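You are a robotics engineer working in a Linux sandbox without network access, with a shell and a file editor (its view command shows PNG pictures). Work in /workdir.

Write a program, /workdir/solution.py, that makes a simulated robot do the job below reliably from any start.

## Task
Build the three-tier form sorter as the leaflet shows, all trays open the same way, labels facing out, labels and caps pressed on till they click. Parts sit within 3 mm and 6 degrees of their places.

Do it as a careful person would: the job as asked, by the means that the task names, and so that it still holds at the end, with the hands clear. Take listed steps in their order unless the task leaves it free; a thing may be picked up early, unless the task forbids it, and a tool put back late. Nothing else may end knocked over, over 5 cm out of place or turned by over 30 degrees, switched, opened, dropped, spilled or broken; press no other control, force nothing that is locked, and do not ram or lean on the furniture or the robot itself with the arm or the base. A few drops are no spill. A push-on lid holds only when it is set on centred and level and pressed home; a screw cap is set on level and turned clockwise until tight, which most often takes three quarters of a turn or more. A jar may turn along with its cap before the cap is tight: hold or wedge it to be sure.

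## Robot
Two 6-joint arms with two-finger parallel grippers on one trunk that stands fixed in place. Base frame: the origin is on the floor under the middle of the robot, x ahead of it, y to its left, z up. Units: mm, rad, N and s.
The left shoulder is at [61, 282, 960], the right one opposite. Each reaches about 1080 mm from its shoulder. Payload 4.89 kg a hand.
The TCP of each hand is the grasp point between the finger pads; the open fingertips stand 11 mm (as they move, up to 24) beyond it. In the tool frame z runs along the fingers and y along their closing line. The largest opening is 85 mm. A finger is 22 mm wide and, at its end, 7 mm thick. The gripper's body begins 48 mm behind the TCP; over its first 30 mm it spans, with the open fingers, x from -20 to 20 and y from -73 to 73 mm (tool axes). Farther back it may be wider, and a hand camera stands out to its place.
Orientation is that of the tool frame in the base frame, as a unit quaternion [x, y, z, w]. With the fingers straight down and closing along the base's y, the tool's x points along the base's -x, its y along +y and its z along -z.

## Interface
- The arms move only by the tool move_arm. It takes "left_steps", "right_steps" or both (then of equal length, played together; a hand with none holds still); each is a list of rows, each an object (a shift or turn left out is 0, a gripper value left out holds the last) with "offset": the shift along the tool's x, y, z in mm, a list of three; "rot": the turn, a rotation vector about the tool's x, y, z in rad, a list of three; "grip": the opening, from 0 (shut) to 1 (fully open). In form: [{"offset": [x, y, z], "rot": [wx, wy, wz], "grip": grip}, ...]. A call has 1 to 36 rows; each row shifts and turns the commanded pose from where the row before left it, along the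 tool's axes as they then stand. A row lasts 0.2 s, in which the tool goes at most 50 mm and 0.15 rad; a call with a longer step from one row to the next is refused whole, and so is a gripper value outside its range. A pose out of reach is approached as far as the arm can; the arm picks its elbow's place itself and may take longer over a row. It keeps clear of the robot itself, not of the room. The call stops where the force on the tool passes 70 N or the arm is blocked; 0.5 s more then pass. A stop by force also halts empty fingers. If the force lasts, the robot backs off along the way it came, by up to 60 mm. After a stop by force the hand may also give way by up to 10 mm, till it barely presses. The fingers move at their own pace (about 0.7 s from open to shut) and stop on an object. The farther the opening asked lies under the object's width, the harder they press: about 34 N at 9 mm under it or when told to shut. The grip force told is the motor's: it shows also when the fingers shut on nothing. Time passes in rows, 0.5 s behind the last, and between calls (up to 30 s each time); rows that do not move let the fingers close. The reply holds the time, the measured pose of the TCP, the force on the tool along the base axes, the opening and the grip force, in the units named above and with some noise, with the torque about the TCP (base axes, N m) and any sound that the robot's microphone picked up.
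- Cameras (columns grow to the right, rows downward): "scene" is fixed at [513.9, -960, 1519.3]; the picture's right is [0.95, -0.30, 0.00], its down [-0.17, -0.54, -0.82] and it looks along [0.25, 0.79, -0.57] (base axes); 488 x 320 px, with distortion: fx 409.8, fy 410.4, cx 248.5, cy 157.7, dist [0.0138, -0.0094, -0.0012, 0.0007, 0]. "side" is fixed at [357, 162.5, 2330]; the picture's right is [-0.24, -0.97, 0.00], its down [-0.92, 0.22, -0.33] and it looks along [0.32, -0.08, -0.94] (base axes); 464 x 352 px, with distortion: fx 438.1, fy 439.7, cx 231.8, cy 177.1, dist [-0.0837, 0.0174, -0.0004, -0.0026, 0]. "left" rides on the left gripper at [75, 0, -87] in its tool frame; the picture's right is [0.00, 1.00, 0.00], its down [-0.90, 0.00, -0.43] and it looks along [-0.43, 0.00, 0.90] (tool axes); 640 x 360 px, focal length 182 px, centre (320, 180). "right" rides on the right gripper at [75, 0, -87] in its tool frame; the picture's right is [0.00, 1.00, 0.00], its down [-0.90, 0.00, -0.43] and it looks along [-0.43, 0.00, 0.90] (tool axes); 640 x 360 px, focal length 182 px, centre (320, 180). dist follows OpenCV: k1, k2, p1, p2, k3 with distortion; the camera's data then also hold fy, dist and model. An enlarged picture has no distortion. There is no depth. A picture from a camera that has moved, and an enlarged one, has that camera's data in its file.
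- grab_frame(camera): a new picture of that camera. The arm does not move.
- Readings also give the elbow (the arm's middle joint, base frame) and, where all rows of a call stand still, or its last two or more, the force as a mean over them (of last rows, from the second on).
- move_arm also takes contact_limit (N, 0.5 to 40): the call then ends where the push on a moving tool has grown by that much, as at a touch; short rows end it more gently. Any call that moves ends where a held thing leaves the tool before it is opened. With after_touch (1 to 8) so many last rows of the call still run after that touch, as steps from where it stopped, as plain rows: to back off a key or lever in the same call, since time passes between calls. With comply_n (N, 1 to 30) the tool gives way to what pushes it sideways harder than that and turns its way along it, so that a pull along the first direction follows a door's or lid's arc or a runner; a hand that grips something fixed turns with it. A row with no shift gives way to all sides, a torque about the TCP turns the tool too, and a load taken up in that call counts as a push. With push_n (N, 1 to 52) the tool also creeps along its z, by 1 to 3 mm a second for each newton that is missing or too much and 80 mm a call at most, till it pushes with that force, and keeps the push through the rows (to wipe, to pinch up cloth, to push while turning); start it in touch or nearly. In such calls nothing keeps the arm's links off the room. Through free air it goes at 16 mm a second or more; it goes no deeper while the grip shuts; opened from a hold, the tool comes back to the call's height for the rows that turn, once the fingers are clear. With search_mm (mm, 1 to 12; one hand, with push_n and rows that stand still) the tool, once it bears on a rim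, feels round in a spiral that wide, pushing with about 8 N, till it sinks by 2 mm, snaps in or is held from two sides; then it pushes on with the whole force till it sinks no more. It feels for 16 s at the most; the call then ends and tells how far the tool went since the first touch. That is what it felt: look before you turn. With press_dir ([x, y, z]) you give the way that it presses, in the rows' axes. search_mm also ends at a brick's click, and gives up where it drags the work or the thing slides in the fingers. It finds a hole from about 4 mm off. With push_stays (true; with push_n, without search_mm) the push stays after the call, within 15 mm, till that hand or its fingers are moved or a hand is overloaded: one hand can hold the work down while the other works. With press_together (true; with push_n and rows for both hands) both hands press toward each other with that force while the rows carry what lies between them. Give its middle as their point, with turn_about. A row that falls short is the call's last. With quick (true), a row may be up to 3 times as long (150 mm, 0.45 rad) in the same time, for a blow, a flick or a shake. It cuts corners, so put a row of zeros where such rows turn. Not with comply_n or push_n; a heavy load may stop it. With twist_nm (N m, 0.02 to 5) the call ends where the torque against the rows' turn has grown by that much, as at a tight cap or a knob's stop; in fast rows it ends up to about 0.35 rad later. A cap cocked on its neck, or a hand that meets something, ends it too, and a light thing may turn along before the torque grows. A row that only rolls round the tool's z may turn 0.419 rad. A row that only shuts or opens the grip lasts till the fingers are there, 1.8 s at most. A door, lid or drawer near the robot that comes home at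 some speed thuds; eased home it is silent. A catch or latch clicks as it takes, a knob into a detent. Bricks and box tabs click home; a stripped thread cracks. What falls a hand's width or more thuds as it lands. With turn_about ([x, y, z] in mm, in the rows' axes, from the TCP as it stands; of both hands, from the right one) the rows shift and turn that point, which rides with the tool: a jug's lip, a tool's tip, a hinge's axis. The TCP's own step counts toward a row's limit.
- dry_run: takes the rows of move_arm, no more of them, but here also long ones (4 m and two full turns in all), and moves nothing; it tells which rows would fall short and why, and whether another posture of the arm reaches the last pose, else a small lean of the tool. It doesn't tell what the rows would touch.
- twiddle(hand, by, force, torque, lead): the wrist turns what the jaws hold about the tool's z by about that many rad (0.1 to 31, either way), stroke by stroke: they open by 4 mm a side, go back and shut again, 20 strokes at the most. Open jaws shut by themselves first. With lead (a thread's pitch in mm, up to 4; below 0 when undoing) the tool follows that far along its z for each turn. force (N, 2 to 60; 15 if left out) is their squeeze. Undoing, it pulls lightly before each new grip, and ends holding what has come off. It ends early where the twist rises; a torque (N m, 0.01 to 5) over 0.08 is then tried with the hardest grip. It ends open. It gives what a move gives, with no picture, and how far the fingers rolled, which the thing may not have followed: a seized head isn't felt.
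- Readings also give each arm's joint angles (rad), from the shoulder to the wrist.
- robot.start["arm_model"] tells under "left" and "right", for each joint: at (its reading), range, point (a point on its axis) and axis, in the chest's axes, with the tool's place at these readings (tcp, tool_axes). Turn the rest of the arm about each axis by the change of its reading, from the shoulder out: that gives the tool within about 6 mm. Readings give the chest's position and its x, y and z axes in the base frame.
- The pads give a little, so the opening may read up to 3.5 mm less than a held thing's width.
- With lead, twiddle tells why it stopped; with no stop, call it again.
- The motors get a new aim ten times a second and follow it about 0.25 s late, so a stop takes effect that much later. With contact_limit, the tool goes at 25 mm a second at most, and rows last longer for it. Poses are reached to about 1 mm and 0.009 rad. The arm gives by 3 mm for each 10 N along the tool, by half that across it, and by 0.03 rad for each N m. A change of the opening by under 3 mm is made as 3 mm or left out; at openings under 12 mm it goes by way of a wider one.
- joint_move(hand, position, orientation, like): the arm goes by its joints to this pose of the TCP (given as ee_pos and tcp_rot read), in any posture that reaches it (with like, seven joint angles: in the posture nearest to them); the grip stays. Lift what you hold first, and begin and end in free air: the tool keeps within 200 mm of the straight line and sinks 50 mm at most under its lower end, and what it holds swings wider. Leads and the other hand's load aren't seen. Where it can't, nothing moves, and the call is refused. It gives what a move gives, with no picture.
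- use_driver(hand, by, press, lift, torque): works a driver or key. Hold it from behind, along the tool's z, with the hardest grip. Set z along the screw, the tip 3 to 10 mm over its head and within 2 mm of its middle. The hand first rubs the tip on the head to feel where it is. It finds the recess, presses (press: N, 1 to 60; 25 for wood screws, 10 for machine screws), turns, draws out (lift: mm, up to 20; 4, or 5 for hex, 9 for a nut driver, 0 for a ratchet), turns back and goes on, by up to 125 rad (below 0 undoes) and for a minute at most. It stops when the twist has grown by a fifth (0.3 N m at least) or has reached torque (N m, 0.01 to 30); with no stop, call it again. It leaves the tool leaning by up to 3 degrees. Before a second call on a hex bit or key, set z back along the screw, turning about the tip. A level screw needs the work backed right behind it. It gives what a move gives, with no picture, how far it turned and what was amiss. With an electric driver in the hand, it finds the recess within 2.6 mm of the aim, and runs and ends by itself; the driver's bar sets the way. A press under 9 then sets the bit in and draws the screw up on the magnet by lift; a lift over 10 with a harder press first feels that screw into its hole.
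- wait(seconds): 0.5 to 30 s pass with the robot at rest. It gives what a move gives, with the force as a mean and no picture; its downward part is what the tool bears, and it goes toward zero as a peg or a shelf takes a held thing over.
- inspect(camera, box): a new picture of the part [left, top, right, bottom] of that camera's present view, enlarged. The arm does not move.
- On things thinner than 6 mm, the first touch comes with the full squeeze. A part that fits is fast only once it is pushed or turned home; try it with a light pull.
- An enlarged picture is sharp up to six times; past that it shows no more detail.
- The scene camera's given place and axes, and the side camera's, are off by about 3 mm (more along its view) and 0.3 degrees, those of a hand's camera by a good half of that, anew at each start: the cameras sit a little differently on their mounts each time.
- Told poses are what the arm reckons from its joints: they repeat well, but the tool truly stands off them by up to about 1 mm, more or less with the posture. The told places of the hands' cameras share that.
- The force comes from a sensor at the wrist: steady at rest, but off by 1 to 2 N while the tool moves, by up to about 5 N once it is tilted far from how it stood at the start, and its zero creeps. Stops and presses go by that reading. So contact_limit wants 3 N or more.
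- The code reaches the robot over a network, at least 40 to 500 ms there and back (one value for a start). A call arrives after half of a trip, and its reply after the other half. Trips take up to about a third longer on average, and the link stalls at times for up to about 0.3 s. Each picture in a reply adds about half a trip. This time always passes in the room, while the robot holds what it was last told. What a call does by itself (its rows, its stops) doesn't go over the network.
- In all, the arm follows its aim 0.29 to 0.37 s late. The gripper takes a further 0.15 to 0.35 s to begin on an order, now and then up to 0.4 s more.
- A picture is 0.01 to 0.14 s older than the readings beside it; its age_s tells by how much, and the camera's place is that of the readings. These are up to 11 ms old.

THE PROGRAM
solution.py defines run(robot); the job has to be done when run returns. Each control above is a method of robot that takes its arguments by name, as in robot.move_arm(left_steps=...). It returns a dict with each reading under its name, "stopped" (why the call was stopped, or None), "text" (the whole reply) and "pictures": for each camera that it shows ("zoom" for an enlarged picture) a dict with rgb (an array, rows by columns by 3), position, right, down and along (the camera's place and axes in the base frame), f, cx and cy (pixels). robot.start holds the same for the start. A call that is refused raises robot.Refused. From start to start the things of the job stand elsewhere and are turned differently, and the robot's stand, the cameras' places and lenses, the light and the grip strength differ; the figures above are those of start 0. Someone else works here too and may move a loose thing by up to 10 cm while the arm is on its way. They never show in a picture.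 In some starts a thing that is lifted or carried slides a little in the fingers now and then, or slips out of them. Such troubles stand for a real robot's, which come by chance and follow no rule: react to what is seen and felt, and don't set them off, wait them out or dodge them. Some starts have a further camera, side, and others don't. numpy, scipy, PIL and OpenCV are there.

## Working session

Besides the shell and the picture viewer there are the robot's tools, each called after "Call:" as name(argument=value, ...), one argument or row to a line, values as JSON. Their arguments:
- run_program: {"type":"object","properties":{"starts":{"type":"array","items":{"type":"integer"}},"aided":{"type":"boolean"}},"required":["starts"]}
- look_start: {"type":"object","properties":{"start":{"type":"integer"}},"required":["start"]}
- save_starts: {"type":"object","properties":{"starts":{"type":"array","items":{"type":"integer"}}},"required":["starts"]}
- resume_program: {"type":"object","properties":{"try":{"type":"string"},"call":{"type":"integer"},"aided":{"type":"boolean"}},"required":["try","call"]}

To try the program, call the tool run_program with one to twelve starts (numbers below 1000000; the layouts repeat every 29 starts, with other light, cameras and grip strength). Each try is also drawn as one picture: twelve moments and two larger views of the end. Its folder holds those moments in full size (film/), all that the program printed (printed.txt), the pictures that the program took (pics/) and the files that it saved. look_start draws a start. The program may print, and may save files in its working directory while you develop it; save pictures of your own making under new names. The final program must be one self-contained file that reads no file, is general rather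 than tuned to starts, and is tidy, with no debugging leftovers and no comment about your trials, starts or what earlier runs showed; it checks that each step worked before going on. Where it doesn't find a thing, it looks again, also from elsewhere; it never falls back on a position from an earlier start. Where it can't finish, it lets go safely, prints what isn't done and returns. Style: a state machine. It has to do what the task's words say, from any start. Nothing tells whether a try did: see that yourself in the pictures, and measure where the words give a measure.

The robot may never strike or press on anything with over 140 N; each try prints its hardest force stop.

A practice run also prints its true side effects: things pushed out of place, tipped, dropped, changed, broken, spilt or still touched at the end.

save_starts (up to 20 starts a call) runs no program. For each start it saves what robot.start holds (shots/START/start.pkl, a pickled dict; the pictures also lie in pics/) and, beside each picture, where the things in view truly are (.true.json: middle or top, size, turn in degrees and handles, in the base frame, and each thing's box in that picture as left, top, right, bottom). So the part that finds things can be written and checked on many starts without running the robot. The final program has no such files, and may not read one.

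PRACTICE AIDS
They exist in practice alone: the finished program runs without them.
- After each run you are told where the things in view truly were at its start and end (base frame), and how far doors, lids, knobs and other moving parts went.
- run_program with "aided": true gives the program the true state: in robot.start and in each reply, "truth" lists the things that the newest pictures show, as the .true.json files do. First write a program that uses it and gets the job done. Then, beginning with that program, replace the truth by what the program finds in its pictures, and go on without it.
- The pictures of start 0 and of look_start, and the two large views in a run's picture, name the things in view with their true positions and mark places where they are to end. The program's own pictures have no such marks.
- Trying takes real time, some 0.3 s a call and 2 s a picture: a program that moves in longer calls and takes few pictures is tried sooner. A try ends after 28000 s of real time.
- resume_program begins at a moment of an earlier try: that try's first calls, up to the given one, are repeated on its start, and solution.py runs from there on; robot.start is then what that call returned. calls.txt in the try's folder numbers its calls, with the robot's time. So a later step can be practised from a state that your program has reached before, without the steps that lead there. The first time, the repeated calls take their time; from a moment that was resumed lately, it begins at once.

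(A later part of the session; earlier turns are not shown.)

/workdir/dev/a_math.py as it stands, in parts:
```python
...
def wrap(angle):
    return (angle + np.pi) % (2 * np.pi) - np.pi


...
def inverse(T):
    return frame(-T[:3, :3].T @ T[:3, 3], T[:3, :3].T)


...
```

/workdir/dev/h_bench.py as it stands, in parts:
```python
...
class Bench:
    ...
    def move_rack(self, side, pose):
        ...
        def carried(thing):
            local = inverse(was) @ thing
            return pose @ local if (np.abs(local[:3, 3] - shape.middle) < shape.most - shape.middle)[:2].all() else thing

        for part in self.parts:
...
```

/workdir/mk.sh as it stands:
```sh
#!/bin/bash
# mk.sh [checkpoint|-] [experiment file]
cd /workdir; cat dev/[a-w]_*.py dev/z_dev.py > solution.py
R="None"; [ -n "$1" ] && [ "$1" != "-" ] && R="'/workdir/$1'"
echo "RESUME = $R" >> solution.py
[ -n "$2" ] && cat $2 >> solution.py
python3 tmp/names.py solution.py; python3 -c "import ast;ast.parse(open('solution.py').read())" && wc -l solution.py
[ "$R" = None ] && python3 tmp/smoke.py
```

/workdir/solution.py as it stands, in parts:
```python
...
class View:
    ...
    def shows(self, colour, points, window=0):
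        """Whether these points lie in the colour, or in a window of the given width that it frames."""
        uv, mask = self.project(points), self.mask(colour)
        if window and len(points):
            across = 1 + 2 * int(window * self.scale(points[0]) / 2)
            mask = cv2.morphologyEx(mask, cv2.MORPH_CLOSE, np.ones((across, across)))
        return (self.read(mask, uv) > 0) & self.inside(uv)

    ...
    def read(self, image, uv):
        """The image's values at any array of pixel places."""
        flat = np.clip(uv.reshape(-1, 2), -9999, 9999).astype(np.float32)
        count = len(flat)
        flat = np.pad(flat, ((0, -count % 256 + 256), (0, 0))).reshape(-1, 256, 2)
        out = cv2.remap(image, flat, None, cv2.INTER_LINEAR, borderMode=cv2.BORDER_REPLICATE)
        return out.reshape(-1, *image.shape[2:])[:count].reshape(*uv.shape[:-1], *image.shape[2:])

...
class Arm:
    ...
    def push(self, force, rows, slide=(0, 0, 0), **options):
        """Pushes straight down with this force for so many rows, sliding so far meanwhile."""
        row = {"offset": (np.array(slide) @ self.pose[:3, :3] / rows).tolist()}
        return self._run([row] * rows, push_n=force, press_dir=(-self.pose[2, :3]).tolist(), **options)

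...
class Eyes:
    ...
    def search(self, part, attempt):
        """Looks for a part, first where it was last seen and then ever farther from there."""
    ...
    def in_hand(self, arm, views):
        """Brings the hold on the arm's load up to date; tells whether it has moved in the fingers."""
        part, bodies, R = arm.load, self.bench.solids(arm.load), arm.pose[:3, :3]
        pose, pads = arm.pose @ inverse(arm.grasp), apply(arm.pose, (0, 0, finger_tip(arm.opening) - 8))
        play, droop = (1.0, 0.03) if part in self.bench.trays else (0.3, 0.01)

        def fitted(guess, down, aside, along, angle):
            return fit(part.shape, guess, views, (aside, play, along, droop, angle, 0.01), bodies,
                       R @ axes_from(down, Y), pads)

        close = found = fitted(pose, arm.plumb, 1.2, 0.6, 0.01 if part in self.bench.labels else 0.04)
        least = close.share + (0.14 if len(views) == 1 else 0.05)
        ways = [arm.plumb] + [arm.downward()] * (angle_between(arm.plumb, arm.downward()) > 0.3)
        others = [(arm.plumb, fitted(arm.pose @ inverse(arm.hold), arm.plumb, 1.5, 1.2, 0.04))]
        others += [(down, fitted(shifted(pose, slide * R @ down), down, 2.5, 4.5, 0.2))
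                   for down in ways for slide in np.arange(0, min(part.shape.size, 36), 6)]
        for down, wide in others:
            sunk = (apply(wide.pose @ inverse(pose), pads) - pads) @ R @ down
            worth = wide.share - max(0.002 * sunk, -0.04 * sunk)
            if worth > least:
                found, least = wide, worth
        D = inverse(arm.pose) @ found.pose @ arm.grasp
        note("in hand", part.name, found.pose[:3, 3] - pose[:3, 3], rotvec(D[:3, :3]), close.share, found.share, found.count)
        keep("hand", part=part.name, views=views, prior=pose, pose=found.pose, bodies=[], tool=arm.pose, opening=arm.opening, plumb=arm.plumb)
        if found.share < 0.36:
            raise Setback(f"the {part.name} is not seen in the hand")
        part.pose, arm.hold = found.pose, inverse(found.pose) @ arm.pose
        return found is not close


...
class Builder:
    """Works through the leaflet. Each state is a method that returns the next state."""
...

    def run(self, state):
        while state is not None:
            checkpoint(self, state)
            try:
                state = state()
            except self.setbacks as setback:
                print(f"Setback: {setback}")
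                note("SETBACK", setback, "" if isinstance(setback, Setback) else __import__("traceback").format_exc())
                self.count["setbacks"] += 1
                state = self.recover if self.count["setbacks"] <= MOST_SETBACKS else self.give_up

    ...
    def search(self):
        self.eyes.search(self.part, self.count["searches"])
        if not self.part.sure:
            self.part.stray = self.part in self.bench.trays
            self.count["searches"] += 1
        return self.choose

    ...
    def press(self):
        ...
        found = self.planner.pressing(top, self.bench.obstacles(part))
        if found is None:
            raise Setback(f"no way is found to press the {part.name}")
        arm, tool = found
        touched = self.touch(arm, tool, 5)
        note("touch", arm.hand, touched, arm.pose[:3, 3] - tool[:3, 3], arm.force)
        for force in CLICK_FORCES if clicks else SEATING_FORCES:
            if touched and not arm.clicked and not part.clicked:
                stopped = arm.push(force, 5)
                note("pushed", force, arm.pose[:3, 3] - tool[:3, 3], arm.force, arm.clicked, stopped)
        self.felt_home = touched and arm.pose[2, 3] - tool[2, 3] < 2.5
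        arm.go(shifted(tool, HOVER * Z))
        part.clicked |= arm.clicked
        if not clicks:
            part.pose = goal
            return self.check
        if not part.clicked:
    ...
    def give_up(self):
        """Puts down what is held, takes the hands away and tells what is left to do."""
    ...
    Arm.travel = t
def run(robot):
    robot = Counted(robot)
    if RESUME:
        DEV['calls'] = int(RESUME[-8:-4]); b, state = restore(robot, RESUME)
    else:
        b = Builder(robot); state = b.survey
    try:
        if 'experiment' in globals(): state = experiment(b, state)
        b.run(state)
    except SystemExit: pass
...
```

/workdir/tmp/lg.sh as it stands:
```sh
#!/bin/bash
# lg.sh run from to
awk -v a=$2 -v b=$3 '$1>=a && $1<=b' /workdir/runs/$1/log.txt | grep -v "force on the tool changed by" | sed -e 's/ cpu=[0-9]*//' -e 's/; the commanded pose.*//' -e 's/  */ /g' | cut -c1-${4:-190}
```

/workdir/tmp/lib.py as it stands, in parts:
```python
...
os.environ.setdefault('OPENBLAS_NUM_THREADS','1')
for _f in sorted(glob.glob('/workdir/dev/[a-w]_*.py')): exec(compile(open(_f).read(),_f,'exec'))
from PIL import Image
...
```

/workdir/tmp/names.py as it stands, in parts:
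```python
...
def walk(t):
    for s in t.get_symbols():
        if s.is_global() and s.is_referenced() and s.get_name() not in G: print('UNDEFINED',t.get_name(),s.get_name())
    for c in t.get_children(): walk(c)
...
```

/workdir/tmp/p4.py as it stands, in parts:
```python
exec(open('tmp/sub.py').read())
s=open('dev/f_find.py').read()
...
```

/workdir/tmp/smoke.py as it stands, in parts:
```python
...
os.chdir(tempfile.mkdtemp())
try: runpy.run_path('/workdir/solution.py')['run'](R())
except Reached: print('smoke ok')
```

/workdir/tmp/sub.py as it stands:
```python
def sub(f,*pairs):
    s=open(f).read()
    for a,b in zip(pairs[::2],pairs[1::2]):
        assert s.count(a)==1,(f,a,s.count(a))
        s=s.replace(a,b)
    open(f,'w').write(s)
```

```bash
cd /workdir; tmp/lg.sh 034_start77 463 600 130 | grep -v "refit\|at home\|reply\|in hand" | head -24; ./mk.sh -; python3 tmp/names.py solution.py x; grep -n "note(\|keep(\|checkpoint(" dev/[a-f]_*.py | cut -c1-140; awk 'length>110 {n++} END {print n}' dev/[a-k]_*.py; awk 'length>120 {print FILENAME": "FNR}' dev/[a-k]_*.py; head -32 dev/a_math.py
```

```text
 463 == search t=0
 476 unrecognised cap [893.1 162.9 758.4] 0.34
 476 sighting cap 2 [911.9 134.5 771.0]
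 476 sighting cap 1 [870.3 168.9 760.8]
 476 sighting cap 1 [797.8 150.8 763.0]
 482 unrecognised cap [864.5 160.7 753.3] 0.87
 482 sighting cap 1 [902.5 158.1 767.5]
 494 unrecognised cap [686.2 146.7 764.6] None
 506 recognised cap <1074.2 332.2 749.0 x[-0. 0. -1.] z[-0.71 0.7 0. ]> 2.43 0.38 False False
 506 == choose t=857
 506 plan cap 3.57 10.13 inf 2.38
 506 move front right cap on the red tray left 3.57 18.00 False <1066.9 339.4 770.1 x[ 0.5 -0.5 0.71] z[ 0.5 -0.5 -0.71]> <741.3 3
 506 == fetch t=857
 511 gripped False [-0.4 0.1 0.9] [0.002 -0.0 -0.001] 17.60 [2.0 2.0 -0.1]
 512 == carry t=874
 514 == set_down t=878
 516 laid True [0.7 -0.2 -0.4] [-0.001 -0.002 0.002] [2.2 2.0 1.2]
 518 == choose t=884
 518 == examine t=884
 524 recognised cap <741.5 309.4 757.0 x[ 0. -0. -1.] z[-0.85 0.52 -0. ]> 2.41 0.29 False False
 524 == choose t=891
 524 plan cap 4.68 1.50 6.18 2.37
 524 move front right cap on the red tray left 4.68 18.00 True <726.7 318.6 772.2 x[ 0.33 -0.2 0.92] z[ 0.79 -0.48 -0.38]> <714.3 
 524 == fetch t=891
UNDEFINED run experiment
2793 solution.py
smoke ok
UNDEFINED run experiment
unused __getattr__
unused inject
unused json
unused os
unused wrap
dev/f_find.py:85:        note("facing", merit)
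dev/f_find.py:337:    note("shoved", found.pose[:3, 3] - pose[:3, 3], found.share, unmoved.share, found.count)
39
dev/h_bench.py: 98
dev/j_eyes.py: 330
dev/j_eyes.py: 401
dev/j_eyes.py: 402
"""Builds the three-tier form sorter that the leaflet shows. Units: mm, rad, N."""
import collections
import contextlib
import functools
import itertools
import math

import cv2
import numpy as np
from scipy import ndimage
from scipy.spatial.transform import Rotation

X, Y, Z = np.eye(3)
HANDS = ("left", "right")
DOWN = np.diag([-1.0, 1.0, -1.0])


class Setback(Exception):
    """A step did not work out; it may be tried again after a new look."""


# ------------------------------------------------------------------ frames

def unit(v):
    v = np.asarray(v, float)
    return v / (np.linalg.norm(v, axis=-1, keepdims=True) + 1e-12)


def turn(rotvec):
    return Rotation.from_rotvec(np.array(rotvec, float)).as_matrix()
```

```bash
cd /workdir; sed -n 33,200p dev/a_math.py; cat dev/b_shape.py
```

```text
def rotvec(R):
    return Rotation.from_matrix(np.array(R)).as_rotvec()


def wrap(angle):
    return (angle + np.pi) % (2 * np.pi) - np.pi


def frame(p=(0, 0, 0), R=None):
    T = np.eye(4)
    T[:3, 3] = p
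    if R is not None:
        T[:3, :3] = R
    return T


def flat_frame(x, y, z, yaw):
    return frame((x, y, z), turn(Z * yaw))


def inverse(T):
    return frame(-T[:3, :3].T @ T[:3, 3], T[:3, :3].T)


def apply(T, points):
    return np.asarray(points, float) @ T[:3, :3].T + T[:3, 3]


def placed(poses, points):
    """Points (m, 3) as each of the poses (n, 4, 4) carries them."""
    return points @ np.swapaxes(poses[:, :3, :3], 1, 2) + poses[:, None, :3, 3]


def shifted(T, by):
    """The frame moved along the base axes."""
    return frame(T[:3, 3] + by, T[:3, :3])


def yaw_of(T):
    return math.atan2(T[1, 0], T[0, 0])


def angle_between(a, b):
    return math.acos(float(np.clip(unit(a) @ unit(b), -1, 1)))


def axes_from(z, y):
    """Axes with this z, and y as near to the given one as may be."""
    z = unit(z)
    x = unit(np.cross(y, z))
    return np.column_stack([x, np.cross(z, x), z])


def swing(a, b):
    """The least turn that takes direction a to direction b."""
    axis = np.cross(a, b)
    if np.linalg.norm(axis) < 1e-9:
        axis = np.cross(a, X if abs(unit(a)[0]) < 0.9 else Y)
    return turn(unit(axis) * angle_between(a, b))


def gap_between(A, B):
    """Distance and angle between two frames."""
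    return (float(np.linalg.norm(A[:3, 3] - B[:3, 3])),
            float(np.linalg.norm(rotvec(A[:3, :3].T @ B[:3, :3]))))


def blend(A, B, share):
    return frame(A[:3, 3] + share * (B[:3, 3] - A[:3, 3]),
                 A[:3, :3] @ turn(share * rotvec(A[:3, :3].T @ B[:3, :3])))


# -------------------------------------------------------------- kinematics

class Kinematics:
    """One arm, in the posture with the elbow up and the wrist ahead of the forearm."""

    def __init__(self, start, hand):
        model = start["arm_model"][hand]
        used = [0, 1, 3, 4, 5, 6]
        point = np.array(model["point"], float)[used] + start["chest position"]
        axis = np.array(model["axis"], float)[used]
        tcp = np.array(model["tcp"], float) + start["chest position"]
        self.range = np.array(model["range"], float)[used]
        self.base = point[0]
        self.side = 1.0 if self.base[1] > 0 else -1.0
        across = unit(axis[1])
        self.lateral = (point - self.base) @ across
        plane = point - self.lateral[:, None] * across
        self.upper = np.linalg.norm(plane[2] - plane[1])
        self.fore = np.linalg.norm(plane[3] - plane[2])
        self.wrist = abs((point[5] - point[4]) @ unit(axis[4]))
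        self.hand = -(point[4] - tcp) @ np.array(model["tool_axes"][2], float)

    def _plane(self, heading):
        c, s, o = np.cos(heading), np.sin(heading), np.zeros_like(heading)
        return np.stack([c, s, o], -1), np.stack([-s, c, o], -1)

    def solve(self, poses):
        """Joint angles for tool poses (n, 4, 4), and how much room is left to the limits."""
        poses = np.asarray(poses).reshape(-1, 4, 4)
        x, z = poses[:, :3, 0], poses[:, :3, 2]
        centre = poses[:, :3, 3] - self.hand * z - self.base
        radius = np.maximum(np.hypot(centre[:, 0], centre[:, 1]), 1.0)
        heading = (np.arctan2(centre[:, 1], centre[:, 0])
                   - np.arcsin(np.clip(self.lateral[4] / radius, -1, 1)))
        u, n = self._plane(heading)
        e = unit(np.cross(z, n))
        w = centre - self.wrist * e
        out, up = (w * u).sum(1), w[:, 2]
        span = np.hypot(out, up)
        elbow = np.arccos(np.clip((span ** 2 - self.upper ** 2 - self.fore ** 2)
                                  / (2 * self.upper * self.fore), -1, 1))
        lift = np.arctan2(out, up) - np.arctan2(self.fore * np.sin(elbow),
                                                self.upper + self.fore * np.cos(elbow))
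        pitch = lift + elbow + np.arctan2(e[:, 2], (e * u).sum(1))
        sway = np.arccos(np.clip(-self.side * (z * n).sum(1), -1, 1))
        roll = self.side * np.arctan2((np.cross(z, e) * x).sum(1), -(e * x).sum(1))
        q = np.stack([-self.side * heading, lift, elbow, pitch, sway, roll], 1)
        room = np.minimum(q - self.range[:, 0], self.range[:, 1] - q).min(1)
        return q, np.min([room, elbow - 0.12, np.sin(sway) - 0.3, 2.58 - sway], 0)

    def links(self, q):
        """Tool poses and the points along the arm for joint angles (n, 6)."""
        q = np.asarray(q, float).reshape(-1, 6)
        u, n = self._plane(-self.side * q[:, 0])

        def ray(angle):
            return np.sin(angle)[:, None] * u + np.cos(angle)[:, None] * Z

        elbow = self.base + self.upper * ray(q[:, 1])
        end = elbow + self.fore * ray(q[:, 1] + q[:, 2])
        e = ray(q[:, 1] + q[:, 2] - q[:, 3] + np.pi / 2)
        bend = end + self.lateral[4] * n
        centre = bend + self.wrist * e
        z = np.sin(q[:, 4:5]) * np.cross(n, e) - self.side * np.cos(q[:, 4:5]) * n
        x = -np.cos(q[:, 5:6]) * e + self.side * np.sin(q[:, 5:6]) * np.cross(z, e)
        poses = np.tile(np.eye(4), (len(q), 1, 1))
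        poses[:, :3] = np.stack([x, np.cross(z, x), z, centre + self.hand * z], -1)
        return poses, dict(n=n, e=e, z=z, elbow=elbow, end=end, bend=bend, centre=centre)


# ------------------------------------------------------------------ shapes

class Shape:
    """A body of boxes (three ranges each) and upright rods (x, y, z0, z1, r0, r1).

    Rings (x, y, z, r) and closed paths are further lines that show on it.
    """

    def __init__(self, boxes=(), rods=(), rings=(), paths=(), pitch=4.0):
        boxes = np.sort(np.array(boxes, float).reshape(-1, 3, 2), axis=2)
        self.low, self.high = boxes[..., 0], boxes[..., 1]
        self.rods = np.array(rods, float).reshape(-1, 6)
        self.radii = self.rods[:, 4:].max(1)
        self.pitch = pitch
        lines = [np.zeros((0, 2, 3))]
        lines += [self._box_lines(low, high) for low, high in zip(self.low, self.high)]
        lines += [self._ring(x, y, z, r) for x, y, z0, z1, r0, r1 in self.rods
                  for z, r in ((z0, r0), (z1, r1))]
        creases = np.concatenate(lines)
        self.lines = np.concatenate(
            [creases[self._is_crease(creases)]] + [self._ring(*ring) for ring in rings]
            + [self._line(a, b) for path in paths for a, b in zip(path, np.roll(path, 1, 0))])
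        self.points = self.lines[:, 0]
        self.pieces = [np.array(list(itertools.product(*ranges))) for ranges in boxes]
        self.pieces += [np.vstack([self._ring(x, y, z0, r0)[::2, 0], self._ring(x, y, z1, r1)[::2, 0]])
                        for x, y, z0, z1, r0, r1 in self.rods]
        extent = np.vstack([self.points, self.low, self.high])
        self.least, self.most = extent.min(0), extent.max(0)
        self.middle = (self.least + self.most) / 2
        self.size = float(np.linalg.norm(self.most - self.middle))
        self.round = len(boxes) == 0

    def _line(self, a, b):
        a, b = np.array(a, float), np.array(b, float)
        count = max(1, round(np.linalg.norm(b - a) / self.pitch))
        points = a + (np.arange(count)[:, None] + 0.5) / count * (b - a)
        return np.stack([points, np.tile(unit(b - a), (count, 1))], 1)

    def _ring(self, x, y, z, r):
        angle = np.linspace(0, 2 * np.pi, max(16, round(7 * r / self.pitch)), endpoint=False)
        c, s, o = np.cos(angle), np.sin(angle), np.zeros_like(angle)
        return np.stack([np.stack([x + r * c, y + r * s, z + o], 1), np.stack([-s, c, o], 1)], 1)

    def _box_lines(self, low, high):
        corners = np.array(list(itertools.product((0, 1), repeat=3)))
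        return np.concatenate([self._line(np.where(a, high, low), np.where(b, high, low))
                               for a, b in itertools.combinations(corners, 2)
                               if np.abs(a - b).sum() == 1])

    def _is_crease(self, lines):
        points, along = lines[:, 0], lines[:, 1]
        u = np.where(np.abs(along[:, 2:]) > 0.9, X, Z)
        v = np.cross(along, u)
        filled = sum(self.distance(points + 0.4 * (a * u + b * v)) < 0
                     for a in (-1, 1) for b in (-1, 1))
        return filled % 2 == 1

    def distance(self, points):
        """How far the points lie outside the body."""
        nearest = np.full(points.shape[:-1], np.inf)
        for low, high in zip(self.low, self.high):
            out = np.maximum(low - points, points - high)
            far = np.maximum(out, 0)
            nearest = np.minimum(nearest, np.sqrt(np.einsum("...i,...i", far, far))
                                 + np.minimum(out.max(-1), 0))
        for (x, y, z0, z1), r in zip(self.rods[:, :4], self.radii):
            a = np.hypot(points[..., 0] - x, points[..., 1] - y) - r
            b = np.maximum(z0 - points[..., 2], points[..., 2] - z1)
            nearest = np.minimum(nearest, np.hypot(np.maximum(a, 0), np.maximum(b, 0))
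                                 + np.minimum(np.maximum(a, b), 0))
        return nearest

    def hides(self, points, eye, slack=0.3):
        """Whether the body, made smaller by the slack, stands between the eye and each point."""
        way = (eye - points)[:, None] + 1e-7
        p = points[:, None]
        a, b = (self.low + slack - p) / way, (self.high - slack - p) / way
        enter, leave = np.minimum(a, b).max(2), np.maximum(a, b).min(2)
        hidden = (np.maximum(enter, 0) < np.minimum(leave, 1)).any(1)
        off = p[..., :2] - self.rods[:, :2]
        run = (way[..., :2] ** 2).sum(2)
        mid = -(off * way[..., :2]).sum(2) / run
        radii = self.rods[:, 4:].min(1) - slack
        half = np.sqrt(np.maximum(mid ** 2 - ((off ** 2).sum(2) - radii ** 2) / run, 0))
        a = (self.rods[:, 2] + slack - p[..., 2]) / way[..., 2]
        b = (self.rods[:, 3] - slack - p[..., 2]) / way[..., 2]
        enter = np.maximum(np.minimum(a, b), mid - half)
        leave = np.minimum(np.maximum(a, b), mid + half)
        return hidden | (np.maximum(enter, 0) < np.minimum(leave, 1)).any(1)

    def outline(self, eye):
        """The points and directions of the lines that the eye sees."""
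        lines = [self.lines]
        for x, y, z0, z1, r0, r1 in self.rods:
            span = math.hypot(eye[0] - x, eye[1] - y)
            if span > 1.5 * r0:
                for side in (-1, 1):
                    angle = math.atan2(eye[1] - y, eye[0] - x) + side * math.acos(r0 / span)
                    c, s = math.cos(angle), math.sin(angle)
                    lines.append(self._line((x + r0 * c, y + r0 * s, z0),
                                            (x + r1 * c, y + r1 * s, z1)))
        lines = np.concatenate(lines)
        return lines[~self.hides(lines[:, 0], eye)]

    def sketches(self, poses, eye):
        """A few points and directions of its lines, hidden or not, for each of the poses."""
        lines = [(*line, 0.0) for line in self.lines[::1 + len(self.lines) // (14 if self.round else 50)]]
        for x, y, z0, z1, r0, r1 in self.rods if self.round else ():
            lines += [(*line, side * (r0 + r1) / 2) for side in (-1, 1)
                      for line in self._line((x, y, z0), (x, y, z1))[::2]]
        points, along, radii = (np.array(column) for column in zip(*lines))
        points, along = placed(poses, points), along @ np.swapaxes(poses[:, :3, :3], 1, 2)
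        return points + radii[:, None] * unit(np.cross(along, points - eye)), along
```

```bash
cd /workdir; cat > tmp/ed1.py <<'E'
exec(open('tmp/sub.py').read())
sub('dev/a_math.py','''def wrap(angle):
    return (angle + np.pi) % (2 * np.pi) - np.pi


''','',
'''"""Builds the three-tier form sorter that the leaflet shows. Units: mm, rad, N."""''',
'''"""Builds the three-tier form sorter that the leaflet shows. Units: mm, rad, N.

The Builder is a state machine. After a survey of the bench it goes through these states for each
step of the leaflet:

    choose -> fetch -> carry -> line_up -> insert -> check -> press -> tick

A step that does not work out raises a Setback, which leads to recover, and in the end to give_up.
Things are found with the hands' cameras, by fitting their shapes to the edges in the pictures.
"""''')
sub('dev/h_bench.py','''            return pose @ local if (np.abs(local[:3, 3] - shape.middle) < shape.most - shape.middle)[:2].all() else thing
''','''            aboard = (np.abs(local[:3, 3] - shape.middle) < shape.most - shape.middle)[:2].all()
            return pose @ local if aboard else thing
''')
E
python3 tmp/ed1.py; grep -l "wrap(" tmp/*.py | head; cat > mkfinal.py <<'E'
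import glob,re,ast,subprocess
s=''.join(open(f).read() for f in sorted(glob.glob('/workdir/dev/[a-w]_*.py')))
s=re.sub(r'(?m)^ *(note|keep|checkpoint)\(.*\)\n','',s)
def one(a,b):
    global s
    assert s.count(a)==1,(a,s.count(a)); s=s.replace(a,b)
one('        D = inverse(arm.pose) @ found.pose @ arm.grasp\n','')
one('stopped = arm.push(force, 5)','arm.push(force, 5)')
one('    def run(self, state):\n','    def run(self):\n        state = self.survey\n')
s+='\n\ndef run(robot):\n    Builder(robot).run()\n'
ast.parse(s)
assert not re.search(r'\b(note|keep|checkpoint)\(|truth|pickle|open\(',s)
open('/workdir/solution.py','w').write(s)
print(len(s.splitlines()),'lines, longest',max(map(len,s.splitlines())))
print(subprocess.run('python3 tmp/names.py solution.py x',shell=True,capture_output=True,text=True,cwd='/workdir').stdout)
# unused locals
for fn in ast.walk(ast.parse(s)):
    if isinstance(fn,ast.FunctionDef):
        st={n.id for n in ast.walk(fn) if isinstance(n,ast.Name) and isinstance(n.ctx,ast.Store)}|{a.arg for a in fn.args.args}
        ld={n.id for n in ast.walk(fn) if isinstance(n,ast.Name) and isinstance(n.ctx,ast.Load)}
        u=st-ld-{'_'}
        if u: print('unused in',fn.name,u)
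E
python3 mkfinal.py
```

```text
tmp/ed1.py
2681 lines, longest 120

unused in _plane {'self'}
unused in read {'self'}
unused in hand_costs {'self'}
unused in spare {'self'}
unused in legs {'self'}
unused in ways {'self'}
unused in in_seat {'self'}
```

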